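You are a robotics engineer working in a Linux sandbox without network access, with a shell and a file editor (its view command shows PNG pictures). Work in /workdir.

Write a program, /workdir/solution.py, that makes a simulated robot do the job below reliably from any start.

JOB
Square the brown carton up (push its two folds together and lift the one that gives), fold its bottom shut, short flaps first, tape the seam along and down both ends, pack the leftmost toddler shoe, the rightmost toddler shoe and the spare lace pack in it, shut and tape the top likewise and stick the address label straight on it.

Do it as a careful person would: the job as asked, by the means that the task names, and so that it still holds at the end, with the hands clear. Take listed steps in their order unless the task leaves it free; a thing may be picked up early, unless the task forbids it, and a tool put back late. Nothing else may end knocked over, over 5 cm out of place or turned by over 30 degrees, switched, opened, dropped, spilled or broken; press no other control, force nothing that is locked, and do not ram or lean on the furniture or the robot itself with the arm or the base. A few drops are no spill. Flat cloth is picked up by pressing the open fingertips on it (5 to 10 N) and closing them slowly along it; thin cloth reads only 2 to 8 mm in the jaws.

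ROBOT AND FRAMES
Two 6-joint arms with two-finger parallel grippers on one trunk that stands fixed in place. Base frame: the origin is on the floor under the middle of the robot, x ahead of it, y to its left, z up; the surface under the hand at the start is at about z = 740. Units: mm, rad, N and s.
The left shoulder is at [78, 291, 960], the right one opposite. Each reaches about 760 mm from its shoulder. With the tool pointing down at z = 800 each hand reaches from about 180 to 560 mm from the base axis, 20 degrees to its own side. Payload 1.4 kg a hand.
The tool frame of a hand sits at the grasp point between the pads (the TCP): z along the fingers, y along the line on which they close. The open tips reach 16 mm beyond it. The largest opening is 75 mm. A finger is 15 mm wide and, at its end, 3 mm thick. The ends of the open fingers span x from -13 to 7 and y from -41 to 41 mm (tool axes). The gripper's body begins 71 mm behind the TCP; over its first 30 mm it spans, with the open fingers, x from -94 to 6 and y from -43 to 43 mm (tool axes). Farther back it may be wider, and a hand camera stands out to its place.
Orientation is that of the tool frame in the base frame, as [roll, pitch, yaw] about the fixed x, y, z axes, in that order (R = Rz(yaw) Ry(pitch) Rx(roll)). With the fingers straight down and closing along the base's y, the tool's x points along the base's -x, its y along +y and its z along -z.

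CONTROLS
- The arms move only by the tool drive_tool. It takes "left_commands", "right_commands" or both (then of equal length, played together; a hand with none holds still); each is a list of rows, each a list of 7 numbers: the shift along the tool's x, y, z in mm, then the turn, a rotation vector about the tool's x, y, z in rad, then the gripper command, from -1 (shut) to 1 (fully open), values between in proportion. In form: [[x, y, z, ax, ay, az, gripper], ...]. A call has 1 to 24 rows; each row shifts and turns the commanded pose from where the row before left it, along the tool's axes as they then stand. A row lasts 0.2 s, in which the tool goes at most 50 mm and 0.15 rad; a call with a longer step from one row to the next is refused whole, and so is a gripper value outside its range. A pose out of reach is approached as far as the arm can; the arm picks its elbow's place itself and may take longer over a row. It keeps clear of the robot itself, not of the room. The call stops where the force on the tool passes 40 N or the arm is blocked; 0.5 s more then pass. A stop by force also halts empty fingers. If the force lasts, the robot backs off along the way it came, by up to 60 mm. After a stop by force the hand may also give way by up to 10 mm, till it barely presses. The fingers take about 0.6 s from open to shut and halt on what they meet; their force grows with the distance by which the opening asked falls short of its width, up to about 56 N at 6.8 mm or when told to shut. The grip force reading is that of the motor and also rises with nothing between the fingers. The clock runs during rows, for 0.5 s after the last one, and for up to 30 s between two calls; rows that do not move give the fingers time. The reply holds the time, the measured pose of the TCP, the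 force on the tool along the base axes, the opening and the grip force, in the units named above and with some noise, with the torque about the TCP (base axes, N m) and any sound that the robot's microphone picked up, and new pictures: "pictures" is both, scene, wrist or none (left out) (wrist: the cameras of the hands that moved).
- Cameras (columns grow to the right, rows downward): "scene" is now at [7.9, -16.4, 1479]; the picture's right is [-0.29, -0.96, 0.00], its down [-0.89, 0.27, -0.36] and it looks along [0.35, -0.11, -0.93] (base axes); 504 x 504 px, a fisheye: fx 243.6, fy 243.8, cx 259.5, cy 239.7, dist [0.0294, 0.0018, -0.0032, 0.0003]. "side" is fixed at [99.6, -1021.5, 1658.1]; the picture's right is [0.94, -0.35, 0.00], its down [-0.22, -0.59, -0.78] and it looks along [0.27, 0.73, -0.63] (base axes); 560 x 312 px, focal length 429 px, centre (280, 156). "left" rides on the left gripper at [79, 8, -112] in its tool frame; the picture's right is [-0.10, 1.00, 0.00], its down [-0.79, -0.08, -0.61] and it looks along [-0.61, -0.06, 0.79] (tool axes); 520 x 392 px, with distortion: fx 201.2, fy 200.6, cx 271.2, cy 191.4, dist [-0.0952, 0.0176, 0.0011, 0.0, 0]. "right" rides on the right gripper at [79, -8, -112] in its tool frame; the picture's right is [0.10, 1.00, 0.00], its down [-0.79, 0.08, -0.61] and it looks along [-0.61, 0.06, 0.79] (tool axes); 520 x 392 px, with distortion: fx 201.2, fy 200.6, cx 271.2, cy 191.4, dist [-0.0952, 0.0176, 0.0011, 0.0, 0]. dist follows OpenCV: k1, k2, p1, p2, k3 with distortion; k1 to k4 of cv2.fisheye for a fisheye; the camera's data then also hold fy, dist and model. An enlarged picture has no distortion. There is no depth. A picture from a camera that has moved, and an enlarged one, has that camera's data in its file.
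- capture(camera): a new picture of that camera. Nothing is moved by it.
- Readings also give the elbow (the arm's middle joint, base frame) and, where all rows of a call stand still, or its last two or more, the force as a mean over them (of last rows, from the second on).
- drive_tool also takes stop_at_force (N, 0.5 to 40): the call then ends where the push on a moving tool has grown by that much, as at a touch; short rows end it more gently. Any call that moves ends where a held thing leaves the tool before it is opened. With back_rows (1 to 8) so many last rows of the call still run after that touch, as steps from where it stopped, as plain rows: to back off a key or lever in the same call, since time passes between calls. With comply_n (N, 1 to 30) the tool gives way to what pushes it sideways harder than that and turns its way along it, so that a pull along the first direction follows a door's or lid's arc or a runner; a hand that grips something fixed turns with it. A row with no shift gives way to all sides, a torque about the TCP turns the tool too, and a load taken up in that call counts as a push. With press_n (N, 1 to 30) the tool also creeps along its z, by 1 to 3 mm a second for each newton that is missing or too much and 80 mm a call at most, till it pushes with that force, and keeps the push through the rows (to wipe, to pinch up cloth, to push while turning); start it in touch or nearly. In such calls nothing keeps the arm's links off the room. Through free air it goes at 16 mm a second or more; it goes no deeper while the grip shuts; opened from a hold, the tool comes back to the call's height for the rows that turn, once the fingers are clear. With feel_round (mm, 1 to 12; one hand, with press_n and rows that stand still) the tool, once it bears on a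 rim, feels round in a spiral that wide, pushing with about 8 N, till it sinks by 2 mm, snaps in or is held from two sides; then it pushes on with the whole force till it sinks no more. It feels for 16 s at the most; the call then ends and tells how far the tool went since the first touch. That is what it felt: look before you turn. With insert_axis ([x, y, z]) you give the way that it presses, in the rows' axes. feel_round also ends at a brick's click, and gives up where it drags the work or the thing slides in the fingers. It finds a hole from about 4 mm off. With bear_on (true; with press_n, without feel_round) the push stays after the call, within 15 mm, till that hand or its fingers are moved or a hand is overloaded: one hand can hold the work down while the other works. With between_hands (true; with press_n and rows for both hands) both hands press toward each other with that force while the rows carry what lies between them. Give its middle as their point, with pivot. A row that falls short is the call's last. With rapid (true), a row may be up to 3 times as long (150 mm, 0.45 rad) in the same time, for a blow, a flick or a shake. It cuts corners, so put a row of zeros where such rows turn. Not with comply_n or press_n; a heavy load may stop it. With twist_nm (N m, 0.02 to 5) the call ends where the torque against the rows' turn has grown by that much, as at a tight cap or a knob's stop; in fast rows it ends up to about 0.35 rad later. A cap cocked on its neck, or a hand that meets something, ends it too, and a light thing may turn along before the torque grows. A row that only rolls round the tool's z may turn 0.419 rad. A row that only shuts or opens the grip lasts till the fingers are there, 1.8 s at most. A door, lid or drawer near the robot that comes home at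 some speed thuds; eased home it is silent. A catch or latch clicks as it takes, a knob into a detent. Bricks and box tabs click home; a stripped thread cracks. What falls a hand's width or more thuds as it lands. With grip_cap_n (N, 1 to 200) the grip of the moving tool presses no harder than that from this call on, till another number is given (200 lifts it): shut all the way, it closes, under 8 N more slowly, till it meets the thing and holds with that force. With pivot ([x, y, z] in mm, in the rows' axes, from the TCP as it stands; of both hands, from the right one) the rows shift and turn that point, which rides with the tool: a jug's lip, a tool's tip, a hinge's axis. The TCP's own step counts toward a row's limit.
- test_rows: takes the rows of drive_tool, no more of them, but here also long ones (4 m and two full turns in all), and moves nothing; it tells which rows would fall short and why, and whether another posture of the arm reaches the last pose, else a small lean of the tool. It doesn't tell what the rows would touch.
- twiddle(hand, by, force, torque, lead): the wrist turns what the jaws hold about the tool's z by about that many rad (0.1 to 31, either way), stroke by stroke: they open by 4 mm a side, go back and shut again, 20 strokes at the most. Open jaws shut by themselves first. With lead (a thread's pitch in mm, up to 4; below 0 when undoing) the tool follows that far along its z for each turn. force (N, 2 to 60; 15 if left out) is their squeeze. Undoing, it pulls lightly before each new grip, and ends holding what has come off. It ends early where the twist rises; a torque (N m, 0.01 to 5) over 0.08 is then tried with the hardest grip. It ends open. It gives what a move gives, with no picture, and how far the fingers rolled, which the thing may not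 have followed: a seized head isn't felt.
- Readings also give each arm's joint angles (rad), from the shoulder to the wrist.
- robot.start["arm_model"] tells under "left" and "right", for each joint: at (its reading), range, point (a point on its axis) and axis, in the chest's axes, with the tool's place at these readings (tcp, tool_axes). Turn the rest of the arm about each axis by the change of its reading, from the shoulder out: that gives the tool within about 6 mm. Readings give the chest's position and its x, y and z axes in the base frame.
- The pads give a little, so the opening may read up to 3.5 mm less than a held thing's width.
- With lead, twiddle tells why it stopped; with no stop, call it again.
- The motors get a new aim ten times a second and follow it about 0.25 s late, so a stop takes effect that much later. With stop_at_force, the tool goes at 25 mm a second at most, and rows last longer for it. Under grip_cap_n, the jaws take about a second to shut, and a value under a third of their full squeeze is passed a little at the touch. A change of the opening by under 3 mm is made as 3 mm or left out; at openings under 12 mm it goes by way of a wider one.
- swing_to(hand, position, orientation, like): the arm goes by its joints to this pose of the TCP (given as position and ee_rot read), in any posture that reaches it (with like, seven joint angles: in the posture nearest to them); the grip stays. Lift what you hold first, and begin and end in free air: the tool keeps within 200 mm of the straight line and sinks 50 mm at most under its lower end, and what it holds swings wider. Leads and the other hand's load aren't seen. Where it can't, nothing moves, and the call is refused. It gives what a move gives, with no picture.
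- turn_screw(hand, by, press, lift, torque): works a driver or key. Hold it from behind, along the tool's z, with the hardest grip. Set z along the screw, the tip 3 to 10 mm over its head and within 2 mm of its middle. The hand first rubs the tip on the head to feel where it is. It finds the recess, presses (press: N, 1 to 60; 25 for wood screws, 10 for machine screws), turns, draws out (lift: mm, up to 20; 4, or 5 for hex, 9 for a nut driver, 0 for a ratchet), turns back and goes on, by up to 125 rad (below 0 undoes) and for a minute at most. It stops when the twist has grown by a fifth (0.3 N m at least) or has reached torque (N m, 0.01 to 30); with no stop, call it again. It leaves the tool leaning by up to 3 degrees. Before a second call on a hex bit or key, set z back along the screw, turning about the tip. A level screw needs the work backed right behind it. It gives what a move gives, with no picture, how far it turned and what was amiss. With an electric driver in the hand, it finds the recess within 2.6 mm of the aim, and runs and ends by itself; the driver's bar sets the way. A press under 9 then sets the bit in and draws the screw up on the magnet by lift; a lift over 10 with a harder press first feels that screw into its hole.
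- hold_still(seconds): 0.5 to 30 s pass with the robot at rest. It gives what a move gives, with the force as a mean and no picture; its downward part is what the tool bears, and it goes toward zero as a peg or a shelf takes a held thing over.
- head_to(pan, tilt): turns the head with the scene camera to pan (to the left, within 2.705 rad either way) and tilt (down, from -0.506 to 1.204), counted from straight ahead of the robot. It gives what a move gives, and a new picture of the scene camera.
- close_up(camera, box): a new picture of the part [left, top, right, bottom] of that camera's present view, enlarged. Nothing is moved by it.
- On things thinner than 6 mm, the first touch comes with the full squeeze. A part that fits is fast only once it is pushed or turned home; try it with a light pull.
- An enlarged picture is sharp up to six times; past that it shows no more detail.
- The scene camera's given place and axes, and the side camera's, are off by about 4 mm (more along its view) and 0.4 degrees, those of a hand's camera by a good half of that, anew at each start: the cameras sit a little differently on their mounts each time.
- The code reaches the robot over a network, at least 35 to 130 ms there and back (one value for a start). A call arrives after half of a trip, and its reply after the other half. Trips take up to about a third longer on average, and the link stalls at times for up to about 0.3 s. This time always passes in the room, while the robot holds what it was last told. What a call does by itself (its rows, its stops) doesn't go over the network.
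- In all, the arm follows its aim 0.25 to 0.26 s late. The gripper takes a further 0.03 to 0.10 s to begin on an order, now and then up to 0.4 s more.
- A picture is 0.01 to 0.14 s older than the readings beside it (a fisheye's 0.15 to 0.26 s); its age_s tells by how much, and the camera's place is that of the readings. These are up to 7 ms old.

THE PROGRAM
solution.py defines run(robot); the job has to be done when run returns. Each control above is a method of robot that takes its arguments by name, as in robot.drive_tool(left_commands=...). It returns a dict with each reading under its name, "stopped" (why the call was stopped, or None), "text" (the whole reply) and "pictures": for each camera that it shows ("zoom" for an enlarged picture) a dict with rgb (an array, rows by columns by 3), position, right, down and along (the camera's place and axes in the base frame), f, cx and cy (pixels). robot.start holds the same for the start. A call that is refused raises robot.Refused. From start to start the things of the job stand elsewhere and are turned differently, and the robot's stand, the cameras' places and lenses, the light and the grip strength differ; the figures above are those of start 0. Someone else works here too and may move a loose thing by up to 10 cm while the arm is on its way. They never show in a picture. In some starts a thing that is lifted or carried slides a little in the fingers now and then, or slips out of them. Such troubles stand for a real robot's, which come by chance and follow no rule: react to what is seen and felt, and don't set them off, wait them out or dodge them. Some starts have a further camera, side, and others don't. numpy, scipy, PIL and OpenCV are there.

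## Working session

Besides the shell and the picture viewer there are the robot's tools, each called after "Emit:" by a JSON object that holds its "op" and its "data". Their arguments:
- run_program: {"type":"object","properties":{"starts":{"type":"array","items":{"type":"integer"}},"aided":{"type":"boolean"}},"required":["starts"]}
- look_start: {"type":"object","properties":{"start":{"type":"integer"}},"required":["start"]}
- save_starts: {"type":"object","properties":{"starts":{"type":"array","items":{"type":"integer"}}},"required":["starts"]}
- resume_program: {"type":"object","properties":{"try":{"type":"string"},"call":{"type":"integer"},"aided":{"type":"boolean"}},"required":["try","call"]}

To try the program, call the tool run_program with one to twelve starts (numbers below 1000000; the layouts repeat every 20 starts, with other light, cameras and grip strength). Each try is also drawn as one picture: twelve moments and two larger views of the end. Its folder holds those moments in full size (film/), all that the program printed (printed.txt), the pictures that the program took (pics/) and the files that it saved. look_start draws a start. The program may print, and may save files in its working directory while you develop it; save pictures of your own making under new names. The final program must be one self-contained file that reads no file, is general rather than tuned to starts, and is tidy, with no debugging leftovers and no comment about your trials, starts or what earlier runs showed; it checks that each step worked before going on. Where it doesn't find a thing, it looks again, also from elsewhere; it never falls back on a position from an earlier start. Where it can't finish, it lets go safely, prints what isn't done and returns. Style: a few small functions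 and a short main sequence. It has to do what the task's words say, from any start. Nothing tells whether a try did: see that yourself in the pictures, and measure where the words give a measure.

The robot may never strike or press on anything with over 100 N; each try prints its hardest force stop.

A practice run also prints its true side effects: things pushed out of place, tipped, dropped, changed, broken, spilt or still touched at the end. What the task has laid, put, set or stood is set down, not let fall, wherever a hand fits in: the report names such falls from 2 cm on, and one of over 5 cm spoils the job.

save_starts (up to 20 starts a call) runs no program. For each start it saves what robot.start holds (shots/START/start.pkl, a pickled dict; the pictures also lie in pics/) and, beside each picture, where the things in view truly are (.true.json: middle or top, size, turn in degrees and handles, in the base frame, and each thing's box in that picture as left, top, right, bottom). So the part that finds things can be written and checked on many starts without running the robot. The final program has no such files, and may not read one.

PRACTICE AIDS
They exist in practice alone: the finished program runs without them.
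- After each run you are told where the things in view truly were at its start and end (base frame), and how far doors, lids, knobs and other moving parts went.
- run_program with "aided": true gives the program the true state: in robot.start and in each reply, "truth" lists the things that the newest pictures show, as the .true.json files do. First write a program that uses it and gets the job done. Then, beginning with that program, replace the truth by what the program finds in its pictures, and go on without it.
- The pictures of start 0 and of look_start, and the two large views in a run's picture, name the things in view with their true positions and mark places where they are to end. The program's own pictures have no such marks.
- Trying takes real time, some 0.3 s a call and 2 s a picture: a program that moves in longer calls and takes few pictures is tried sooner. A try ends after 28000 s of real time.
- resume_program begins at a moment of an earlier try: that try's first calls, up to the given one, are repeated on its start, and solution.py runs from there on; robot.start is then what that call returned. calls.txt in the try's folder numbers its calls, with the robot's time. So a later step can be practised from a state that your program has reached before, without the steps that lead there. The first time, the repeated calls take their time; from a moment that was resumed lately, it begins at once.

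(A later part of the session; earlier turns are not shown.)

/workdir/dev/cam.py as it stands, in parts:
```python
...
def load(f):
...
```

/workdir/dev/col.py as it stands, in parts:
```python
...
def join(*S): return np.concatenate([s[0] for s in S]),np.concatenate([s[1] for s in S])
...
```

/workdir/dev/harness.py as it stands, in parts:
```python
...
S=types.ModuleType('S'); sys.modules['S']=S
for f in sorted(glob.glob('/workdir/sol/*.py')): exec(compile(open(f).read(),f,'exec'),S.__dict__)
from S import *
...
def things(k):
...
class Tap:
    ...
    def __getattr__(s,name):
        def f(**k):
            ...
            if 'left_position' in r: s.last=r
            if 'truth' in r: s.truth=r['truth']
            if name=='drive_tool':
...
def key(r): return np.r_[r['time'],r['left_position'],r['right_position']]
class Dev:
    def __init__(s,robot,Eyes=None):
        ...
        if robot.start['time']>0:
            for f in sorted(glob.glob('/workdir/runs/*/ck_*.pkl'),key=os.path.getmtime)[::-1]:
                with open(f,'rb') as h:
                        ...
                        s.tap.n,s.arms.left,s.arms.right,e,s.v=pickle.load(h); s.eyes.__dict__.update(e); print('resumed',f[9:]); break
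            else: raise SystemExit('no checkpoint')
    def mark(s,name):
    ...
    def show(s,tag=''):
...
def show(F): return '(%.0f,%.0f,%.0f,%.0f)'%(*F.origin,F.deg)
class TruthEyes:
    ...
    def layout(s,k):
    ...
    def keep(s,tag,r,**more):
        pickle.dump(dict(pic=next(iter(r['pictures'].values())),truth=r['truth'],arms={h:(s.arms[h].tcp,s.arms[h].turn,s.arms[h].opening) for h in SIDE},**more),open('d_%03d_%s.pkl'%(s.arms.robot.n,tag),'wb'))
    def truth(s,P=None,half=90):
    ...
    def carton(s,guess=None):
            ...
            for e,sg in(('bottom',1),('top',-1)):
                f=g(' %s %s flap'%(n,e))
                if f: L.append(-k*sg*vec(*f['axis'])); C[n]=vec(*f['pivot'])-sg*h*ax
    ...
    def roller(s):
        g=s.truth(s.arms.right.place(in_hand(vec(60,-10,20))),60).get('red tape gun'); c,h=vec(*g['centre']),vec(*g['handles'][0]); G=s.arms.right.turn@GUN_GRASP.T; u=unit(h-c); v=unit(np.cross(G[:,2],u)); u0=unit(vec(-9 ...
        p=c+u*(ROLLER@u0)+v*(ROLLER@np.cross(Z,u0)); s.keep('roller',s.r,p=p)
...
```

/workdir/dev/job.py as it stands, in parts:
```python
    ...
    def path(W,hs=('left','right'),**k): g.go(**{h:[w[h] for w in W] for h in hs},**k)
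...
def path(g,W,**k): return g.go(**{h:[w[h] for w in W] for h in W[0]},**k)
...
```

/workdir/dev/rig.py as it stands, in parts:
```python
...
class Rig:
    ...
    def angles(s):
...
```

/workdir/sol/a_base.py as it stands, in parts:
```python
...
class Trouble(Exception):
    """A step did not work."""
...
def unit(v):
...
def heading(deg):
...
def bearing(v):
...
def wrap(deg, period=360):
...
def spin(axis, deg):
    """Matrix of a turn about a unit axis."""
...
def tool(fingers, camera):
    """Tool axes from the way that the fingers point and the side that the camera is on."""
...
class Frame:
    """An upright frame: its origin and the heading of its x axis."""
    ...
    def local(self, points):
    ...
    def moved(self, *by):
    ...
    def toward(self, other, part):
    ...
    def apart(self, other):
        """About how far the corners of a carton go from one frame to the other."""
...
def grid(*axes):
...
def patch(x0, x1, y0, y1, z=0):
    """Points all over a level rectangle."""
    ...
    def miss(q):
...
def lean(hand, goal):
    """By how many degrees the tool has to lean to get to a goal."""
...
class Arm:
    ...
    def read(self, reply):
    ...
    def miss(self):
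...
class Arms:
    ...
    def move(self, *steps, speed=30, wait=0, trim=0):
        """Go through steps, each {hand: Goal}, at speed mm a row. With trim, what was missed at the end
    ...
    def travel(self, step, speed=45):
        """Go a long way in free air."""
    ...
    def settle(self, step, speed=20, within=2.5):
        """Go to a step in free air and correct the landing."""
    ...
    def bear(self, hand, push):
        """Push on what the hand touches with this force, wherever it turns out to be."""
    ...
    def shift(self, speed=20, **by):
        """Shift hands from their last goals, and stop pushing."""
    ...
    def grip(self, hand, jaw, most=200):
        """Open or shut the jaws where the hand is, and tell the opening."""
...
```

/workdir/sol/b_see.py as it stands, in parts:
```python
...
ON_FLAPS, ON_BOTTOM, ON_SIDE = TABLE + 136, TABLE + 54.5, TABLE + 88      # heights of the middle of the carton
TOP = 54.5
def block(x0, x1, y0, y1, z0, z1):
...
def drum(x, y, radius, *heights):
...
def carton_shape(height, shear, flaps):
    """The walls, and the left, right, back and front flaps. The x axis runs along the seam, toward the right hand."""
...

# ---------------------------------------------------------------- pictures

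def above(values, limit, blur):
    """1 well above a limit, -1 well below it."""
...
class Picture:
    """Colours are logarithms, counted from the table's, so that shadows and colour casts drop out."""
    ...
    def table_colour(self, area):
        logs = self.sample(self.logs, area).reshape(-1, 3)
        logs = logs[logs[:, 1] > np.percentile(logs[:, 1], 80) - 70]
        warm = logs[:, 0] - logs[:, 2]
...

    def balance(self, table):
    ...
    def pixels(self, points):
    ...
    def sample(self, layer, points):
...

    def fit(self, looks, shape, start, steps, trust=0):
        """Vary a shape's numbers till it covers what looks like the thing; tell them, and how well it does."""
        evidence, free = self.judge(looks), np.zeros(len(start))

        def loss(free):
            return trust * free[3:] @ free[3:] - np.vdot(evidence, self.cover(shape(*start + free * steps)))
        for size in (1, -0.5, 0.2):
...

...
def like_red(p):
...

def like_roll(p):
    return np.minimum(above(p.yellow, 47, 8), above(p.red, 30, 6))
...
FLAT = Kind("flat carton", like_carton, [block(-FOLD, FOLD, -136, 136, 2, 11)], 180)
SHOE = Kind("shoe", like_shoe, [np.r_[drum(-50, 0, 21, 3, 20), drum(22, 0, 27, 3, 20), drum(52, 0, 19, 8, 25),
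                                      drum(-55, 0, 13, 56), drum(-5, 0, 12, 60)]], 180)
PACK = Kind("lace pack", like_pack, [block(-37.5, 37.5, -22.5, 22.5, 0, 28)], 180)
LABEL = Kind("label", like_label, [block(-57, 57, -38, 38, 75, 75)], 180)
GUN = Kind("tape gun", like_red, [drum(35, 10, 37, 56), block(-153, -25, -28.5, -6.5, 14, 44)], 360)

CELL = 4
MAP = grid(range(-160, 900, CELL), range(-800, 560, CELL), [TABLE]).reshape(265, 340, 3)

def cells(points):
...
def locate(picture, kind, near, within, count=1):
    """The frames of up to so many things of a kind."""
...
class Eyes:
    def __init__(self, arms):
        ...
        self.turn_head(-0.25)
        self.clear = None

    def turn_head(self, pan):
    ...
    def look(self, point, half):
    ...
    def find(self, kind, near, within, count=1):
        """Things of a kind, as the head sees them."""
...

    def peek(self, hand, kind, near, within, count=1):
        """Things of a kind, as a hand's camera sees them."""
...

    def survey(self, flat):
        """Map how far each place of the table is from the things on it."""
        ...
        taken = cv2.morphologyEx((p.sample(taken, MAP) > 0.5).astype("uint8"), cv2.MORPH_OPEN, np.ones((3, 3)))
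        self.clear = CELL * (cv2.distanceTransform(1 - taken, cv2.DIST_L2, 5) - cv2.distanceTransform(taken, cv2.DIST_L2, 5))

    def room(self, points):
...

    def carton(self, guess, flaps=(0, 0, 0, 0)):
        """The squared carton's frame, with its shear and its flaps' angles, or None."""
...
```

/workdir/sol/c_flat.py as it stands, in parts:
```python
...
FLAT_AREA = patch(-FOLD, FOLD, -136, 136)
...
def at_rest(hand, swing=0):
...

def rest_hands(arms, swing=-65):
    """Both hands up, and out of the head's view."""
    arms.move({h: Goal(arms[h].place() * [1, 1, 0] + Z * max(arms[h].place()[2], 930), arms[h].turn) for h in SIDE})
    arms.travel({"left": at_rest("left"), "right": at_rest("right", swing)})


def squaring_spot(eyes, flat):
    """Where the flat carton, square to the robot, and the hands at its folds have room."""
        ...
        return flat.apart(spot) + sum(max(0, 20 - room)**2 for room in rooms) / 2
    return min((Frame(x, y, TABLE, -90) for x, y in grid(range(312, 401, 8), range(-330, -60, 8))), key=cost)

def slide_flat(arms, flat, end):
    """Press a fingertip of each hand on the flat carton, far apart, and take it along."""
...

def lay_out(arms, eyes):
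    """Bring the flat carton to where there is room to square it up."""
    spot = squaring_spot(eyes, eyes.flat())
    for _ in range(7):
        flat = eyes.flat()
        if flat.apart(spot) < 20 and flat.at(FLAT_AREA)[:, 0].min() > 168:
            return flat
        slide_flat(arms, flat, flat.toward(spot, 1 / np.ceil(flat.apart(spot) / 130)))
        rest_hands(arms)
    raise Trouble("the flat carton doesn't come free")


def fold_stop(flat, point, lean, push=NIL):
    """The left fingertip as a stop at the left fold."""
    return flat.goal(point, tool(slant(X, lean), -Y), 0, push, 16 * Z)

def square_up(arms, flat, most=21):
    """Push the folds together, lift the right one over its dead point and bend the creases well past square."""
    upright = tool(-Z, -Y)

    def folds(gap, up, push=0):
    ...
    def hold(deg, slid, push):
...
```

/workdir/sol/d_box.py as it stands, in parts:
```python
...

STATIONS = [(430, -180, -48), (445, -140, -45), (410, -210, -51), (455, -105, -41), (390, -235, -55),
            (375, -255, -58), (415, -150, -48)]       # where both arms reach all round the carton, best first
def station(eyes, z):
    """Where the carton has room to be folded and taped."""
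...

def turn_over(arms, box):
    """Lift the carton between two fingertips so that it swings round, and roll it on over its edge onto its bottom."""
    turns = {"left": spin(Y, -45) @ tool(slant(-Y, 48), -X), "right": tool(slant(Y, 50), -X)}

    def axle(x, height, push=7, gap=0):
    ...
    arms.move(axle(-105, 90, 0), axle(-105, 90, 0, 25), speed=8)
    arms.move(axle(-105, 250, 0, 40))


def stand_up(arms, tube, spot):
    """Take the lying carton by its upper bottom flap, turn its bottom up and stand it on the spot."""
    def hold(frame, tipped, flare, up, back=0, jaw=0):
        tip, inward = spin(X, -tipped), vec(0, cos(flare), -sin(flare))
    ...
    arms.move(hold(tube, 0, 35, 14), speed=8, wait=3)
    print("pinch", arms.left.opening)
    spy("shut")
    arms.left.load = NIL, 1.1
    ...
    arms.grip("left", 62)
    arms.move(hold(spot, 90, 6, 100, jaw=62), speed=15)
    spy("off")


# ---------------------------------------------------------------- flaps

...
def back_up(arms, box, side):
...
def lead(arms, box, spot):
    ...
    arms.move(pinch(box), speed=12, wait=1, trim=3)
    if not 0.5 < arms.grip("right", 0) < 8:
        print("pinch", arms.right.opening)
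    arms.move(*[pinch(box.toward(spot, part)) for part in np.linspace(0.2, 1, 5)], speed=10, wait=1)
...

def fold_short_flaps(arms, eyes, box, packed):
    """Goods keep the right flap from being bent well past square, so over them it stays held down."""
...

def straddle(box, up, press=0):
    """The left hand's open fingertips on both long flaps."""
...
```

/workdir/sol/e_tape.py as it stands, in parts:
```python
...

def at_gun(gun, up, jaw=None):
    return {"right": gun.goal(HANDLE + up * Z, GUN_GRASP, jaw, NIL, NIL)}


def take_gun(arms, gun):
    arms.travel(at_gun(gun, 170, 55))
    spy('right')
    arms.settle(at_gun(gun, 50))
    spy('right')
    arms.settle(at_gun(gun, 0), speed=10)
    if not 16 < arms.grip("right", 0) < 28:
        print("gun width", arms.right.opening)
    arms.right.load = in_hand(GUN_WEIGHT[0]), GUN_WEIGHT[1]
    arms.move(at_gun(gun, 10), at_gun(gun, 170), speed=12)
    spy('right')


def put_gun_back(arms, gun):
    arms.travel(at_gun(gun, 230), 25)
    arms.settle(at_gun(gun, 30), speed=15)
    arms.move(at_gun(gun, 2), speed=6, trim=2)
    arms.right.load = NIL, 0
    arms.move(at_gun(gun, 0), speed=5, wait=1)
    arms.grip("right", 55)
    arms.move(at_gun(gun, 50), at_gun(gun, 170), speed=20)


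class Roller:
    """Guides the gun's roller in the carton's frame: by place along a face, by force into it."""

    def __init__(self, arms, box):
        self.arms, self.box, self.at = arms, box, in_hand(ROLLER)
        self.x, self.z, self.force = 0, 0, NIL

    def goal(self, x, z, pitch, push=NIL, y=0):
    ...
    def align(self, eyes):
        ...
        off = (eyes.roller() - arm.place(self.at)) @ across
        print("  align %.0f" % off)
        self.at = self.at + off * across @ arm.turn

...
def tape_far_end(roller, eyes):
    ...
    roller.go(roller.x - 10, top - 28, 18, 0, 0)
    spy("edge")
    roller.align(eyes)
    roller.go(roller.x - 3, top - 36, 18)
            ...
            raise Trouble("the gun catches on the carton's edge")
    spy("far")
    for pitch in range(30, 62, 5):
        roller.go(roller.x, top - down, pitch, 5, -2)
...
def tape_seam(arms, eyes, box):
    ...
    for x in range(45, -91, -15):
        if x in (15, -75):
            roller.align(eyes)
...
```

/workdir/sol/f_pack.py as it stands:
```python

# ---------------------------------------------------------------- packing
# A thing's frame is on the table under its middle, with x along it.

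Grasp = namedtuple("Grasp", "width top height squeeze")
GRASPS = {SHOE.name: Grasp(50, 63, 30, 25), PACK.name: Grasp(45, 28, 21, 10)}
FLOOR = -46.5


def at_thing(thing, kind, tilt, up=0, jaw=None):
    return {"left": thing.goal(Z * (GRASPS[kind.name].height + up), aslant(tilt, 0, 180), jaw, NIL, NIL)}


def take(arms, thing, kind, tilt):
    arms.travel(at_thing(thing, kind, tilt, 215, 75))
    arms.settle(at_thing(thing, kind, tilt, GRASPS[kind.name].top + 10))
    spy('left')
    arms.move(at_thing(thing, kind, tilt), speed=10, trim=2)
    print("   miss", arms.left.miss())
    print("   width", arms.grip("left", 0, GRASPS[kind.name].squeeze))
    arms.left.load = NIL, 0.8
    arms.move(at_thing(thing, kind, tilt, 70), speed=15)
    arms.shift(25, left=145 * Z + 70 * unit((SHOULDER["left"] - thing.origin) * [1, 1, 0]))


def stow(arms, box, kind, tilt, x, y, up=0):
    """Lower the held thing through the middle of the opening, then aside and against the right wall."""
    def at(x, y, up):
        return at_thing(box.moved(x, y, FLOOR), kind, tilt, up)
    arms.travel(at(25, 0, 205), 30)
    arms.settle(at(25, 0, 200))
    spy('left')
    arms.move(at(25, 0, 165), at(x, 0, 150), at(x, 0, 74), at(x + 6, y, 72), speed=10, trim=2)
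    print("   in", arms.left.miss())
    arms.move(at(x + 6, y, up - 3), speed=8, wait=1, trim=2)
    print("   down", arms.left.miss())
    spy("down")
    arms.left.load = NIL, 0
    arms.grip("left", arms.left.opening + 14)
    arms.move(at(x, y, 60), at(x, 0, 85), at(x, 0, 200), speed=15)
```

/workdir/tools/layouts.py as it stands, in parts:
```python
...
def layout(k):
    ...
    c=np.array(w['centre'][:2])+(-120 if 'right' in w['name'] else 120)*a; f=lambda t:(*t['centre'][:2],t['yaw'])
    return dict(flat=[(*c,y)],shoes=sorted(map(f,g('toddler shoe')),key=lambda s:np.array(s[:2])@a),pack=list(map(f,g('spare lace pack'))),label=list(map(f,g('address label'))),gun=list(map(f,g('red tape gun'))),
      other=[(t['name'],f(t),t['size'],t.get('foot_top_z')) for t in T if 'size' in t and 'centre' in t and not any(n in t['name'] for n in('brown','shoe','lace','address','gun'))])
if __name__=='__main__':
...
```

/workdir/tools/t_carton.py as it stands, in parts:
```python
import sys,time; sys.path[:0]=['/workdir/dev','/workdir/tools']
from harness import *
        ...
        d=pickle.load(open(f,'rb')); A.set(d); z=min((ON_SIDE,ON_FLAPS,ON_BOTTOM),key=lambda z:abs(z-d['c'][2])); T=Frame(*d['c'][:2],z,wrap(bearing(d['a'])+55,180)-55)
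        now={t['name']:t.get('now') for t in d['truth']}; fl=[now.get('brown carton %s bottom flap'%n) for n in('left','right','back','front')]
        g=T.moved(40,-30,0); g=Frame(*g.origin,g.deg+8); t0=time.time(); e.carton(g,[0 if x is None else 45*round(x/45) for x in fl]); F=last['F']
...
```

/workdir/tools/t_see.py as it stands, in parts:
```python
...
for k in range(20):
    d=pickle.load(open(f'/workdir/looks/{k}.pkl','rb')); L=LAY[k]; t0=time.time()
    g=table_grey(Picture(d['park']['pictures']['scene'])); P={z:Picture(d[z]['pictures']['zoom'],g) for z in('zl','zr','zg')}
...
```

```bash
cd /workdir; cp -r sol /tmp/sol_081; python3 - <<'E'
import re
P='/workdir/sol/'
s=open(P+'b_see.py').read()
s=s.replace('''    def fit(self, looks, shape, start, steps, trust=0):
        """Vary a shape's numbers till it covers what looks like the thing; tell them, and how well it does."""''','''    def fit(self, looks, shape, start, steps, trust=0):
        """Vary a shape's numbers till it covers what looks like the thing; tell them, and how well it does.
        A step away from the start has to gain more than `trust` pixels."""''').replace("trust * free[3:] @ free[3:]","trust * free @ free")
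a=s.index('    def peek('); b=s.index('    def survey(')
s=s[:a]+'''    def peek(self, hand, near):
        picture = Picture(self.arms.call("capture", camera=hand)["pictures"][hand])
        picture.balance(picture.table_colour(near + patch(-150, 150, -150, 150)[None]))
        picture.hidden = picture.light < -90
        return picture

'''+s[b:]
a=s.index('    def carton(')
s=s[:a]+'''    def carton(self, flaps=None):
        """The squared carton's frame, with its shear and its flaps' angles."""
        height, self.flaps = self.box.origin[2], flaps or self.flaps

        def shape(x, y, deg, shear=0, *angles):
            return Frame(x, y, height, deg).at(carton_shape(height, shear, angles or self.flaps))
        for half, turns in ((95, [0]), (130, [-35, 0, 35])):
            picture = self.look(self.box.origin + 30 * Z, half)
            rough = [picture.fit(like_carton, shape, vec(*self.box.origin[:2], self.box.deg + turn), vec(30, 30, 12)) for turn in turns]
            start = vec(*max(rough, key=lambda fit: fit[1])[0], 0, *self.flaps)
            fit, match = picture.fit(like_carton, shape, start, vec(6, 6, 3, 5, 12, 12, 12, 12), trust=25)
            box = Frame(*fit[:2], height, wrap(fit[2] + 60, 180) - 60)
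            box.shear, box.flaps = fit[3], fit[4:]
            seen("carton", picture, box, 1, match)
            if match > 0.6:
                self.box = box
                return box
        raise Trouble("the carton isn't as it should be")

    def roller(self):
        """Where the roller of the gun in the right hand is."""
        arm = self.arms.right

        def place(points, error):
            return arm.tcp + error[:3] + Rotation.from_rotvec(error[3:]).apply(in_hand(points)) @ arm.turn.T
        picture = self.look(arm.place(in_hand(NIL)), 80)
        picture.hidden &= picture.warm < 12
        error, match = picture.fit(lambda p: np.maximum(like_red(p), like_tape(p)), lambda *e: [place(p, e) for p in WHOLE_GUN],
                                   np.zeros(6), vec(5, 5, 5, 0.08, 0.08, 0.08), trust=100)
        seen("roller", picture, place(ROLLER, error), 1, match)
        if match < 0.45:
            raise Trouble("the tape gun isn't in the hand as it should be")
        return place(ROLLER, error)

    def taped(self, box):
        """Whether there is tape all along the seam, and down the end wall that the head sees."""
        picture = self.look(box.origin + TOP * Z, 65)
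        lane = np.r_[grid(range(-116, 117, 3), [-6, 6], [TOP + 1]), grid([-124], [-6, 6], range(14, 42, 3))]
        tape = picture.sample(like_tape(picture), box.at(lane)[None])
        print("   tape", "".join(".#"[int(t > 0)] for t in tape[0, ::2]))
        return (tape < 0).sum() < 6


def seen(*what):
    pass
'''
s=s.replace("like_roll","like_tape").replace("        self.clear = None\n","        self.clear = self.box = self.flaps = None\n        self.places = {}        # where the things of each kind were last seen\n")
s=s.replace("CELL = 4\n","WHOLE_GUN = [drum(35, 10, 53, -25, 25), GUN.shape[1], block(80, 153, -60, -42, -25, 25)]\n\nCELL = 4\n").replace("360)\n\nWHOLE","360)\nWHOLE")
s=s.replace('''        logs = logs[logs[:, 1] > np.percentile(logs[:, 1], 80) - 70]''','''        logs = logs[logs[:, 1] > np.percentile(logs[logs[:, 1] > 0, 1], 80) - 70]''')
open(P+'b_see.py','w').write(s)

s=open(P+'c_flat.py').read()
s=s.replace('''def squaring_spot(''','''def look_for(arms, eyes, kind, count=1):
    """Things of a kind: seen by the head, or else by a hand's camera from several sides."""
    hand = "right" if kind is GUN else "left"
    middle, within = (vec(280, -480, TABLE), 380) if kind is GUN else (vec(450, -20, TABLE), 500)
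    found = eyes.find(kind, middle, within, count)
    for swing in (-65, -30, 0, -90) if kind is GUN else (-30, 30, 0):
        if len(found) == count:
            break
        arms.travel({hand: at_rest(hand, swing)})
        found = eyes.find(kind, middle, within, count)
        if len(found) < count:
            found = locate(eyes.peek(hand, arms[hand].tcp * [1, 1, 0] + vec(*100 * heading(swing)[:2], TABLE)), kind, middle, within, count)
    if len(found) < count:
        raise Trouble(f"the {kind.name} can't be found")
    eyes.places[kind.name] = sorted(found, key=lambda thing: -thing.origin[1])
    return eyes.places[kind.name][0]


def look_round(arms, eyes):
    rest_hands(arms)
    eyes.survey(look_for(arms, eyes, FLAT))
    for kind, count in ((SHOE, 2), (PACK, 1), (LABEL, 1), (GUN, 1)):
        look_for(arms, eyes, kind, count)


def squaring_spot(''')
a=s.index('def lay_out('); b=s.index('def fold_stop')
s=s[:a]+'''def lay_out(arms, eyes):
    """Bring the flat carton to where there is room to square it up."""
    spot = None
    for _ in range(7):
        rest_hands(arms)
        flat = look_for(arms, eyes, FLAT)
        spot = spot or squaring_spot(eyes, flat)
        if flat.apart(spot) < 20 and flat.at(FLAT_AREA)[:, 0].min() > 170:
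            return flat
        slide_flat(arms, flat, flat.toward(spot, 1 / np.ceil(flat.apart(spot) / 130)))
    raise Trouble("the flat carton doesn't come free")


'''+s[b:]
s=s.replace('''def square_up(arms, flat, most=21):''','''def square_up(arms, eyes):''').replace("    upright = tool(-Z, -Y)\n","    flat, upright, most = lay_out(arms, eyes), tool(-Z, -Y), 21\n")
s=s.replace("range(312, 401, 8)","range(316, 401, 8)")
s+='''    rest_hands(arms)
    eyes.box = flat.moved(slid - 85, 0, ON_SIDE - TABLE)
    if abs(eyes.carton(OPEN).shear) > 20:
        raise Trouble("the carton doesn't stay square")
'''
s=s.replace('''    arms.move({h: Goal(arms[h].place() * [1, 1, 0] + Z * max(arms[h].place()[2], 930), arms[h].turn) for h in SIDE})
    arms.travel({"left": at_rest("left"), "right": at_rest("right", swing)})''','''    rest = {"left": at_rest("left"), "right": at_rest("right", -65)}
    rest = {hand: goal for hand, goal in rest.items() if np.linalg.norm(arms[hand].place() - goal.point) > 30}
    low = {hand: Z * (930 - arms[hand].place()[2]) for hand in rest if arms[hand].place()[2] < 920}
    if low:
        arms.shift(30, **low)
    if rest:
        arms.travel(rest)''').replace("def rest_hands(arms, swing=-65)","def rest_hands(arms)")
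open(P+'c_flat.py','w').write(s)

s=open(P+'d_box.py').read()
s=re.sub(r'    spy\("(?!box)\w+"\)\n','',s)
s=s.replace("STATIONS = [","OPEN, AJAR, SHUT = (0, 0, 0, 0), (90, 90, 45, 45), (90, 90, 90, 90)       # the upper flaps' angles\nSTATIONS = [")
s=s.replace("def turn_over(arms, box):","def turn_over(arms, eyes):").replace('''    turns = {"left": spin(Y, -45)''','''    box = eyes.carton(SHUT)
    turns = {"left": spin(Y, -45)''').replace('''    arms.move(axle(-105, 250, 0, 40))
''','''    arms.move(axle(-105, 250, 0, 40))
    rest_hands(arms)
    eyes.box = box.moved(-75, 0, ON_BOTTOM - ON_FLAPS)
    eyes.carton(OPEN)
''')
s=s.replace('''def stand_up(arms, tube, spot):
    """Take the lying carton by its upper bottom flap, turn its bottom up and stand it on the spot."""
''','''def stand_up(arms, eyes):
    """Take the lying carton by its upper bottom flap, turn its bottom up and stand it on its station."""
    tube, spot = eyes.carton(), station(eyes, ON_FLAPS)

''').replace('''    print("pinch", arms.left.opening)
''','''    if not 1.2 < arms.left.opening < 9:
        raise Trouble("the left hand missed the flap")
''').replace('''    arms.move(hold(spot, 90, 6, 100, jaw=62), speed=15)
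''','''    arms.move(hold(spot, 90, 6, 100, jaw=62), speed=15)
    rest_hands(arms)
    eyes.box = spot
    eyes.carton()
''')
s=s.replace('''    if not 0.5 < arms.grip("right", 0) < 8:
        print("pinch", arms.right.opening)''','''    if not 1.2 < arms.grip("right", 0) < 9:
        raise Trouble("the right hand missed the flap")''')
a=s.index('def fold_short_flaps('); b=s.index('def straddle')
s=s[:a]+'''def fold_left_flap(arms, eyes):
    spot = station(eyes, eyes.box.origin[2])
    lead(arms, eyes.carton(), spot)
    eyes.box = spot
    if spot.origin[2] == ON_FLAPS:
        wedge_square(arms, eyes.carton(), spot)
    box = eyes.carton()
    fold(arms, box, [left_folder], TO_SQUARE + PAST_SQUARE)
    let_spring(arms, box, [left_folder], 158)
    let_go_of_flap(arms, box)


def fold_right_flap(arms, eyes):
    box = eyes.carton((90, 0, 0, 0))
    back_up(arms, box, -X)
    fold(arms, box, [right_folder], TO_SQUARE + [96])
    let_spring(arms, box, [right_folder], 96)
    back_off(arms, box, -X)
    if box.origin[2] == ON_FLAPS:
        fold(arms, box, [left_folder, right_folder], [35, 65, 90] + PAST_SQUARE)
        let_spring(arms, box, [left_folder, right_folder], 158)


def fold_long_flaps(arms, eyes):
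    """Goods keep the right flap from being bent well past square, so over them it is held down meanwhile."""
    packed = eyes.box.origin[2] == ON_BOTTOM
    box = eyes.carton((90, 50 if packed else 90, 0, 0))
    if packed:
        fold(arms, box, [keeper], TO_SQUARE[3:])
        arms.bear("right", -16 * Z)
    else:
        back_up(arms, box, -Y)
    fold(arms, box, [back_folder], TO_SQUARE)
    arms.bear("left", -17 * Z)
    if packed:
        let_spring(arms, box, [keeper], 94)
    else:
        back_off(arms, box, -Y)
    fold(arms, box, [front_folder], TO_SQUARE)
    arms.bear("right", -15 * Z)
    spy("box")
    let_spring(arms, box, [back_folder, front_folder], 90)
    rest_hands(arms)
    eyes.carton(AJAR)


'''+s[b:]
open(P+'d_box.py','w').write(s)

s=open(P+'e_tape.py').read()
a=s.index('def at_gun('); b=s.index('def put_gun_back')
s=s[:a]+'''def at_gun(gun, up, jaw=None):
    return {"right": gun.goal(HANDLE + (29 + up) * Z, GUN_GRASP, jaw, NIL, NIL)}


def come_over(arms, eyes, hand, kind, above):
    """Bring a hand over the place where a thing was last seen, and follow it up with the hand's camera."""
    places = eyes.places[kind.name]
    arms.travel(above(places[0], 150))
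    for _ in range(4):
        last = places[0]
        arms.settle(above(last, 0), within=4)
        found = locate(eyes.peek(hand, last.origin), kind, last.origin, 140, len(places))
        if not found:
            arms.move(above(last, 150))
            rest_hands(arms)
            look_for(arms, eyes, kind, len(places))
            break
        places[0] = min(found, key=last.apart)
        if last.apart(places[0]) < 45:
            return places[0]
    raise Trouble(f"the {kind.name} isn't where it was")


def take_gun(arms, eyes):
    gun = come_over(arms, eyes, "right", GUN, lambda gun, up: at_gun(gun, 70 + 0.7 * up, 60))
    arms.settle(at_gun(gun, 0), speed=10)
    if not 16 < arms.grip("right", 0) < 28:
        raise Trouble("the right hand missed the tape gun")
    arms.right.load = in_hand(GUN_WEIGHT[0]), GUN_WEIGHT[1]
    arms.move(at_gun(gun, 10), at_gun(gun, 170), speed=12)
    return gun


'''+s[b:]
s=s.replace("if x in (15, -75):","if x == 15:").replace('    spy("edge")\n','').replace('    spy("far")\n','').replace('''        print("  align %.0f" % off)\n''','')
s+='''

def tape(arms, eyes):
    box = eyes.carton()
    gun = take_gun(arms, eyes)
    hold_shut(arms, box)
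    spy("box")
    tape_seam(arms, eyes, box)
    put_gun_back(arms, gun)
    rest_hands(arms)
    eyes.taped(eyes.carton(SHUT))
'''
open(P+'e_tape.py','w').write(s)

open(P+'f_pack.py','w').write('''

# ---------------------------------------------------------------- packing

Grasp = namedtuple("Grasp", "top height squeeze tilts")
GRASPS = {SHOE.name: Grasp(63, 30, 25, (28, 36, 44)), PACK.name: Grasp(28, 21, 10, (40, 44, 25, 10))}
FLOOR = -46.5


def at_thing(thing, kind, tilt, up=0, jaw=None):
    return {"left": thing.goal(Z * (GRASPS[kind.name].height + up), aslant(tilt, 0, 180), jaw, NIL, NIL)}


def take(arms, eyes, kind):
    """Lift the leftmost thing of a kind, and tell the hand's tilt."""
    grasp = GRASPS[kind.name]
    tilt = min(grasp.tilts, key=lambda t: max(3, lean("left", at_thing(eyes.places[kind.name][0], kind, t)["left"])))
    thing = come_over(arms, eyes, "left", kind, lambda thing, up: at_thing(thing, kind, tilt, 72 + up, 75))
    arms.move(at_thing(thing, kind, tilt), speed=10, trim=2)
    print("   tilt", tilt, "miss", arms.left.miss())
    if arms.grip("left", 0, grasp.squeeze) < 25:
        raise Trouble(f"the left hand missed the {kind.name}")
    print("   width", arms.left.opening)
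    arms.left.load = NIL, 0.8
    arms.move(at_thing(thing, kind, tilt, 70), speed=15)
    arms.shift(25, left=145 * Z + 70 * unit((SHOULDER["left"] - thing.origin) * [1, 1, 0]))
    return tilt


def pack(arms, eyes, kind, x, y, up=0):
    """Lower a thing through the middle of the opening, then aside and against the right wall."""
    box = eyes.carton()
    tilt = take(arms, eyes, kind)

    def at(x, y, up):
        return at_thing(box.moved(x, y, FLOOR), kind, tilt, up)
    arms.travel(at(25, 0, 205), 30)
    arms.settle(at(25, 0, 200))
    spy("left")
    arms.move(at(25, 0, 165), at(x, 0, 150), at(x, 0, 74), at(x + 6, y, 72), speed=10, trim=2)
    print("   in", arms.left.miss())
    arms.move(at(x + 6, y, up - 3), speed=8, wait=1, trim=2)
    print("   down", arms.left.miss())
    arms.left.load = NIL, 0
    arms.grip("left", arms.left.opening + 14)
    eyes.places[kind.name].pop(0)
    arms.move(at(x, y, 60), at(x, 0, 85), at(x, 0, 200), speed=15)
    rest_hands(arms)
    spy("packed")
''')
open(P+'h_run.py','w').write('''

# ---------------------------------------------------------------- the job

STEPS = [
    ("find the things", look_round),
    ("square the carton up", square_up),
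    ("stand it bottom up", stand_up),
    ("fold the left bottom flap", fold_left_flap),
    ("fold the right bottom flap", fold_right_flap),
    ("fold the long bottom flaps", fold_long_flaps),
    ("tape the bottom", tape),
    ("turn the carton over", turn_over),
    ("pack the leftmost shoe", pack, SHOE, 45, 36),
    ("pack the rightmost shoe", pack, SHOE, 45, -36),
    ("pack the lace pack", pack, PACK, 72, 0, 42),
    ("fold the left top flap", fold_left_flap),
    ("fold the right top flap", fold_right_flap),
    ("fold the long top flaps", fold_long_flaps),
    ("tape the top", tape),
]
''')
E
cat > dev/full.py <<'E'
from harness import *
import time
NAMES={'shoe':('toddler shoe',90),'lace pack':('spare lace pack',0),'label':('address label',90),'tape gun':('red tape gun',0)}
def true_box(truth,z):
    T={t['name']:t for t in truth or []}; C={}; A=[]; B=[]
    g=lambda n:T.get('brown carton'+n)
    ax=[vec(*g(' %s wall'%n)['axis']) for n in('right','back','left') if g(' %s wall'%n)]
    ax=unit(np.mean(ax,0)) if ax else -X if z==ON_SIDE else Z*np.sign(z-830)
    for n,L,k,h in(('front',A,1,51),('right',B,1,46.6),('back',A,-1,51),('left',B,-1,46.6)):
        w=g('' if n=='front' else ' %s wall'%n)
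        for e,sg in(('bottom',1),('top',-1)):
            f=g(' %s %s flap'%(n,e))
            if f: L.append(-k*sg*vec(*f['axis'])); C[n]=vec(*f['pivot'])-sg*h*ax
        if w:
            C[n]=vec(*w['centre'])
            if 'pivot' in w and not L: L.append(k*unit(C[n]-w['pivot']))
    if not C or not(A or B): return None
    a=unit(C['right']-C['left']) if 'left' in C and 'right' in C else unit(np.mean(A,0)) if A else np.cross(np.mean(B,0),ax)
    b=unit(C['back']-C['front']) if 'back' in C and 'front' in C else unit(np.mean(B,0)) if B else np.cross(ax,a)
    c=np.mean([C[n]-o for n,o in(('right',121*a),('left',-121*a),('back',86*b),('front',-86*b)) if n in C],0)
    now={''.join(w[0] for w in n.split()[2:4]):t['now'] for n,t in sorted(T.items()) if 'now' in t and 'flap' in n}
    return dict(c=c,a=a,b=b,ax=ax,now=now)
def box_text(t): return '(%.0f,%.0f,%.0f,%.0f) th%.0f '%(*t['c'],wrap(bearing(t['a'])+60,180)-60,np.degrees(np.arccos(t['a']@t['b'])))+' '.join('%s%.0f'%kv for kv in t['now'].items() if abs(kv[1])>3.5)
class Dev2(Dev):
    def __init__(s,robot):
        s.tap=Tap(robot); s.arms=Arms(s.tap); s.v={}; S.seen=s.seen; S.spy=s.spy; s.said=None
        if robot.start['time']==0: s.eyes=Eyes(s.arms); return
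        s.eyes=Eyes.__new__(Eyes); s.eyes.arms=s.arms
        for f in sorted(glob.glob('/workdir/runs/*/ck_*.pkl'),key=os.path.getmtime)[::-1]:
            with open(f,'rb') as h:
                d=key(robot.start)-pickle.load(h)
                if -3<d[0]<9 and abs(d[1:]).max()<4:
                    s.tap.n,s.arms.left,s.arms.right,e,s.v=pickle.load(h); s.eyes.__dict__.update(e); print('resumed',f[14:]); return
        raise SystemExit('no checkpoint')
    def keep(s,tag,**more):
        r=s.tap.pic
        pickle.dump(dict(pic=next(iter(r['pictures'].values())),truth=r.get('truth'),arms={h:(s.arms[h].tcp,s.arms[h].turn,s.arms[h].opening) for h in SIDE},**more),open('d_%03d_%s.pkl'%(s.tap.n,tag.replace(' ','')),'wb'))
    def seen(s,name,p,F,score,match):
        T=s.tap.pic.get('truth') or []; q='' if score>.7 and match>.65 else ' q%.2f/%.2f'%(score,match); cam=next(iter(s.tap.pic['pictures']))[0]
        if name=='carton':
            t=true_box(T,F.origin[2]); s.keep('box',**(t or {}))
            if not t: print('   box?',show(F),F.flaps.round(),q); return
            e=-F.local(t['c'])[:2]; da=wrap(F.deg-bearing(t['a']),180); txt=box_text(t)+(' ERR %s %.0f'%(e.round(),da) if abs(e).max()>6 or abs(da)>2 else '')+q
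            if txt!=s.said: print('   box',txt)
            s.said=txt
        elif name=='roller':
            g=[t for t in T if t['name']=='red tape gun']; A=s.arms.right; G=A.turn@GUN_GRASP.T; r=F
            if g:
                c,h=vec(*g[0]['centre']),vec(*g[0]['handles'][0]); u=unit(h-c); v=unit(np.cross(G[:,2],u)); u0=unit(vec(-93.3,-17.4,0)); r=c+u*(ROLLER@u0)+v*(ROLLER@np.cross(Z,u0))
            s.keep('roller',p=r); print('   roller off %.0f err %.0f m%.2f'%((F-A.place(in_hand(ROLLER)))@G[:,2],(F-r)@G[:,2],match))
        else:
            s.keep(name,F=(*F.origin,F.deg)); n,o=NAMES.get(name,(None,0)); L=[t for t in T if t['name']==n]
            if not L: print('  ',cam,name,show(F),q); return
            t=min(L,key=lambda t:np.hypot(*F.local(vec(*t['centre']))[:2])); e=vec(*-F.local(vec(*t['centre']))[:2],wrap(F.deg-t['yaw']-o,180))
            if cam!='z' or q or abs(e).max()>7: print('  ',cam,name,'err',e.round(),q)
    def spy(s,tag):
        if tag in('left','right'): s.tap.capture(camera=tag); s.keep(tag); return
        s.eyes.look(s.eyes.box.origin+30*Z,75); T=s.tap.pic.get('truth'); t=true_box(T,s.eyes.box.origin[2]); s.keep('spy',**(t or {}))
        if not t: return
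        if tag=='packed':
            F=Frame(*t['c'],wrap(bearing(t['a'])+60,180)-60); print('    in box',[(*F.local(vec(*x['centre'])).round().astype(int).tolist(),x['tilt']) for x in T if x['name'] in('toddler shoe','spare lace pack')])
        elif tag=='label':
            F=Frame(*t['c'],wrap(bearing(t['a'])+60,180)-60); print('    label',[(*F.local(vec(*x['centre'])).round().astype(int).tolist(),round(wrap(x['yaw']+90-F.deg,180)),x['tilt'],x['foot_top_z']) for x in T if x['name']=='address label'])
        else: print('    >',box_text(t))
def go(robot,until=99,tries=1):
    d=Dev2(robot)
    for i in range(d.v.get('next',0),min(len(STEPS),until+1)):
        try: STEPS[i][1](d.arms,d.eyes,*STEPS[i][2:]) if tries==1 else attempt(d.arms,d.eyes,*STEPS[i][1:])
        except Trouble as t: print('TROUBLE',t); return d
        d.v['next']=i+1; d.mark('%d%s'%(i,STEPS[i][1].__name__))
    return d
E
sed -i "s/            if 'truth' in r: s.truth=r\['truth'\]/            if 'truth' in r: s.truth=r['truth']\n            if r.get('pictures'): s.pic=r/" dev/harness.py
cat > solution.py <<'E'
import sys; sys.path.insert(0,'/workdir/dev')
from full import *
def run(robot): go(robot)
E
cat > tools/t_map.py <<'E'
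import sys; sys.path[:0]=['/workdir/dev','/workdir/tools']
from t_carton import *
ims=[]
for k in range(20):
    d=pickle.load(open(f'/workdir/looks/{k}.pkl','rb')); A=FA.__new__(FA); A.left,A.right=Arm('left',d['park']),Arm('right',d['park']); A.pic=d['park']['pictures']['scene']; e=Eyes(A); A.pic=d['zr']['pictures']['zoom']
    f=e.find(FLAT,vec(450,-20,740),500)[0]; e.survey(f); t=TruthEyes(None); t.layout(k)
    print(k,show(squaring_spot(e,f)),show(squaring_spot(t,f)),show(station(e,0)),show(station(t,0)))
    ims.append(np.dstack([(e.clear<=0)*255,(t.room(MAP[...,None,:])<=0)*160,0*e.clear]).astype('uint8')[::-1,::-1][:200,50:])
sheet(ims,range(20),5,.7)
E
python3 tools/t_map.py
```

```text
0 (324,-274,740,-90) (316,-234,740,-90) (415,-150,0,-48) (415,-150,0,-48)
1 (396,-274,740,-90) (380,-218,740,-90) (430,-180,0,-48) (430,-180,0,-48)
2 (316,-330,740,-90) (316,-298,740,-90) (375,-255,0,-58) (375,-255,0,-58)
3 (332,-130,740,-90) (324,-122,740,-90) (410,-210,0,-51) (430,-180,0,-48)
4 (340,-274,740,-90) (324,-226,740,-90) (430,-180,0,-48) (430,-180,0,-48)
5 (316,-330,740,-90) (316,-330,740,-90) (375,-255,0,-58) (375,-255,0,-58)
6 (324,-314,740,-90) (316,-234,740,-90) (410,-210,0,-51) (410,-210,0,-51)
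7 (332,-282,740,-90) (324,-210,740,-90) (430,-180,0,-48) (430,-180,0,-48)
8 (324,-330,740,-90) (316,-322,740,-90) (390,-235,0,-55) (375,-255,0,-58)
9 (356,-314,740,-90) (324,-138,740,-90) (410,-210,0,-51) (410,-210,0,-51)
10 (324,-66,740,-90) (324,-74,740,-90) (455,-105,0,-41) (455,-105,0,-41)
11 (324,-314,740,-90) (316,-290,740,-90) (410,-210,0,-51) (390,-235,0,-55)
12 (380,-170,740,-90) (380,-162,740,-90) (430,-180,0,-48) (430,-180,0,-48)
13 (396,-66,740,-90) (324,-130,740,-90) (455,-105,0,-41) (455,-105,0,-41)
14 (380,-90,740,-90) (316,-170,740,-90) (455,-105,0,-41) (455,-105,0,-41)
15 (340,-130,740,-90) (324,-122,740,-90) (430,-180,0,-48) (430,-180,0,-48)
16 (316,-218,740,-90) (316,-194,740,-90) (375,-255,0,-58) (455,-105,0,-41)
17 (396,-210,740,-90) (396,-202,740,-90) (430,-180,0,-48) (430,-180,0,-48)
18 (388,-66,740,-90) (316,-106,740,-90) (455,-105,0,-41) (455,-105,0,-41)
19 (364,-266,740,-90) (396,-154,740,-90) (455,-105,0,-41) (445,-140,0,-45)
```

View /workdir/v/a.png

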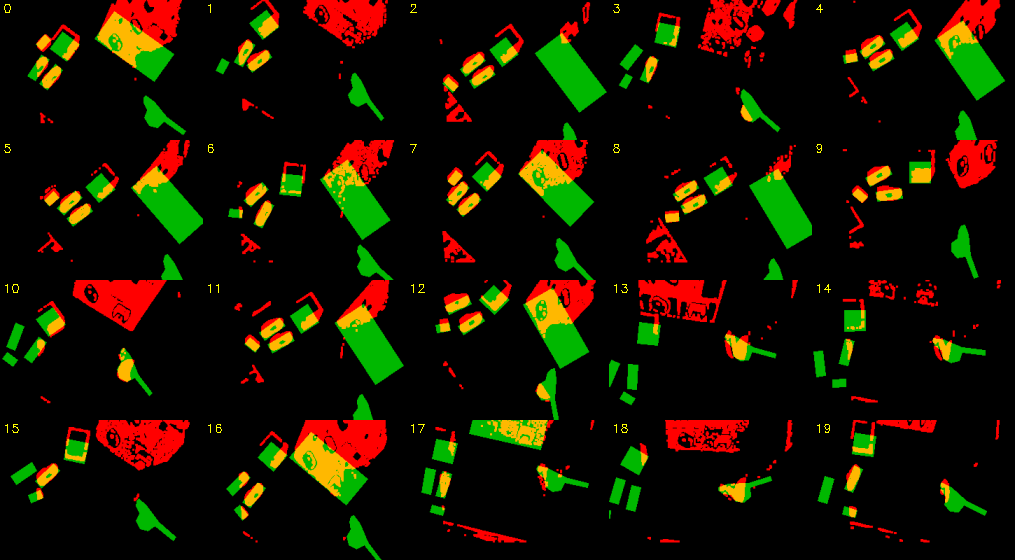

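```bash
cd /workdir; python3 - <<'E'
P='/workdir/sol/'
s=open(P+'b_see.py').read()
a=s.index('    def survey('); b=s.index('        self.clear = CELL')
s=s[:a]+'''    def survey(self):
        """Map how far each place of the table is from the leaflet and the things."""
        picture = self.look(vec(580, -330, TABLE), 120)
        paper = (abs(picture.warm - 13) < 9) & (picture.light > 0) & ~picture.hidden
        taken = (cv2.blur(picture.sample(paper, MAP), (9, 9)) > 0.42).astype("uint8")
        for kind, shape in ((SHOE, SHOE.shape), (PACK, PACK.shape), (LABEL, [FEEDER]), (GUN, WHOLE_GUN)):
            for part in (thing.at(part) for thing in self.places[kind.name] for part in shape):
                cv2.fillConvexPoly(taken, cv2.convexHull(cells(part)), 1)
'''+s[b:]
s=s.replace("WHOLE_GUN = ","FEEDER = block(-33, 87, -59, 59, 0, 75)\nWHOLE_GUN = ")
open(P+'b_see.py','w').write(s)
s=open(P+'c_flat.py').read()
s=s.replace("    eyes.survey(look_for(arms, eyes, FLAT))\n","").replace("        look_for(arms, eyes, kind, count)\n","        look_for(arms, eyes, kind, count)\n    eyes.survey()\n")
open(P+'c_flat.py','w').write(s)
s=open('/workdir/tools/t_map.py').read()
s=s.replace("e.survey(f);","T=things(k); fr=lambda n,o:[Frame(*p[:2],740,p[2]+o) for m,p,_ in T if m==n]; l=LAY[k]['label'][0]; e.places={'shoe':fr('shoe',90),'lace pack':fr('pack',0),'tape gun':fr('gun',0),'label':[Frame(*l[:2],740,l[2]+90)]}; e.survey();").replace("    print(k,","    if squaring_spot(e,f).apart(squaring_spot(t,f))>20 or station(e,0).apart(station(t,0)): print(k,")
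open('/workdir/tools/t_map.py','w').write(s)
E
python3 tools/t_map.py
```

```text
0 (316,-194,740,-90) (316,-234,740,-90) (375,-255,0,-58) (415,-150,0,-48)
2 (316,-330,740,-90) (316,-298,740,-90) (375,-255,0,-58) (375,-255,0,-58)
3 (332,-122,740,-90) (324,-122,740,-90) (410,-210,0,-51) (430,-180,0,-48)
8 (316,-330,740,-90) (316,-322,740,-90) (390,-235,0,-55) (375,-255,0,-58)
10 (316,-74,740,-90) (324,-74,740,-90) (445,-140,0,-45) (455,-105,0,-41)
11 (324,-290,740,-90) (316,-290,740,-90) (410,-210,0,-51) (390,-235,0,-55)
13 (324,-130,740,-90) (324,-130,740,-90) (415,-150,0,-48) (455,-105,0,-41)
16 (316,-242,740,-90) (316,-194,740,-90) (375,-255,0,-58) (455,-105,0,-41)
18 (316,-122,740,-90) (316,-106,740,-90) (415,-150,0,-48) (455,-105,0,-41)
19 (396,-154,740,-90) (396,-154,740,-90) (455,-105,0,-41) (445,-140,0,-45)
```

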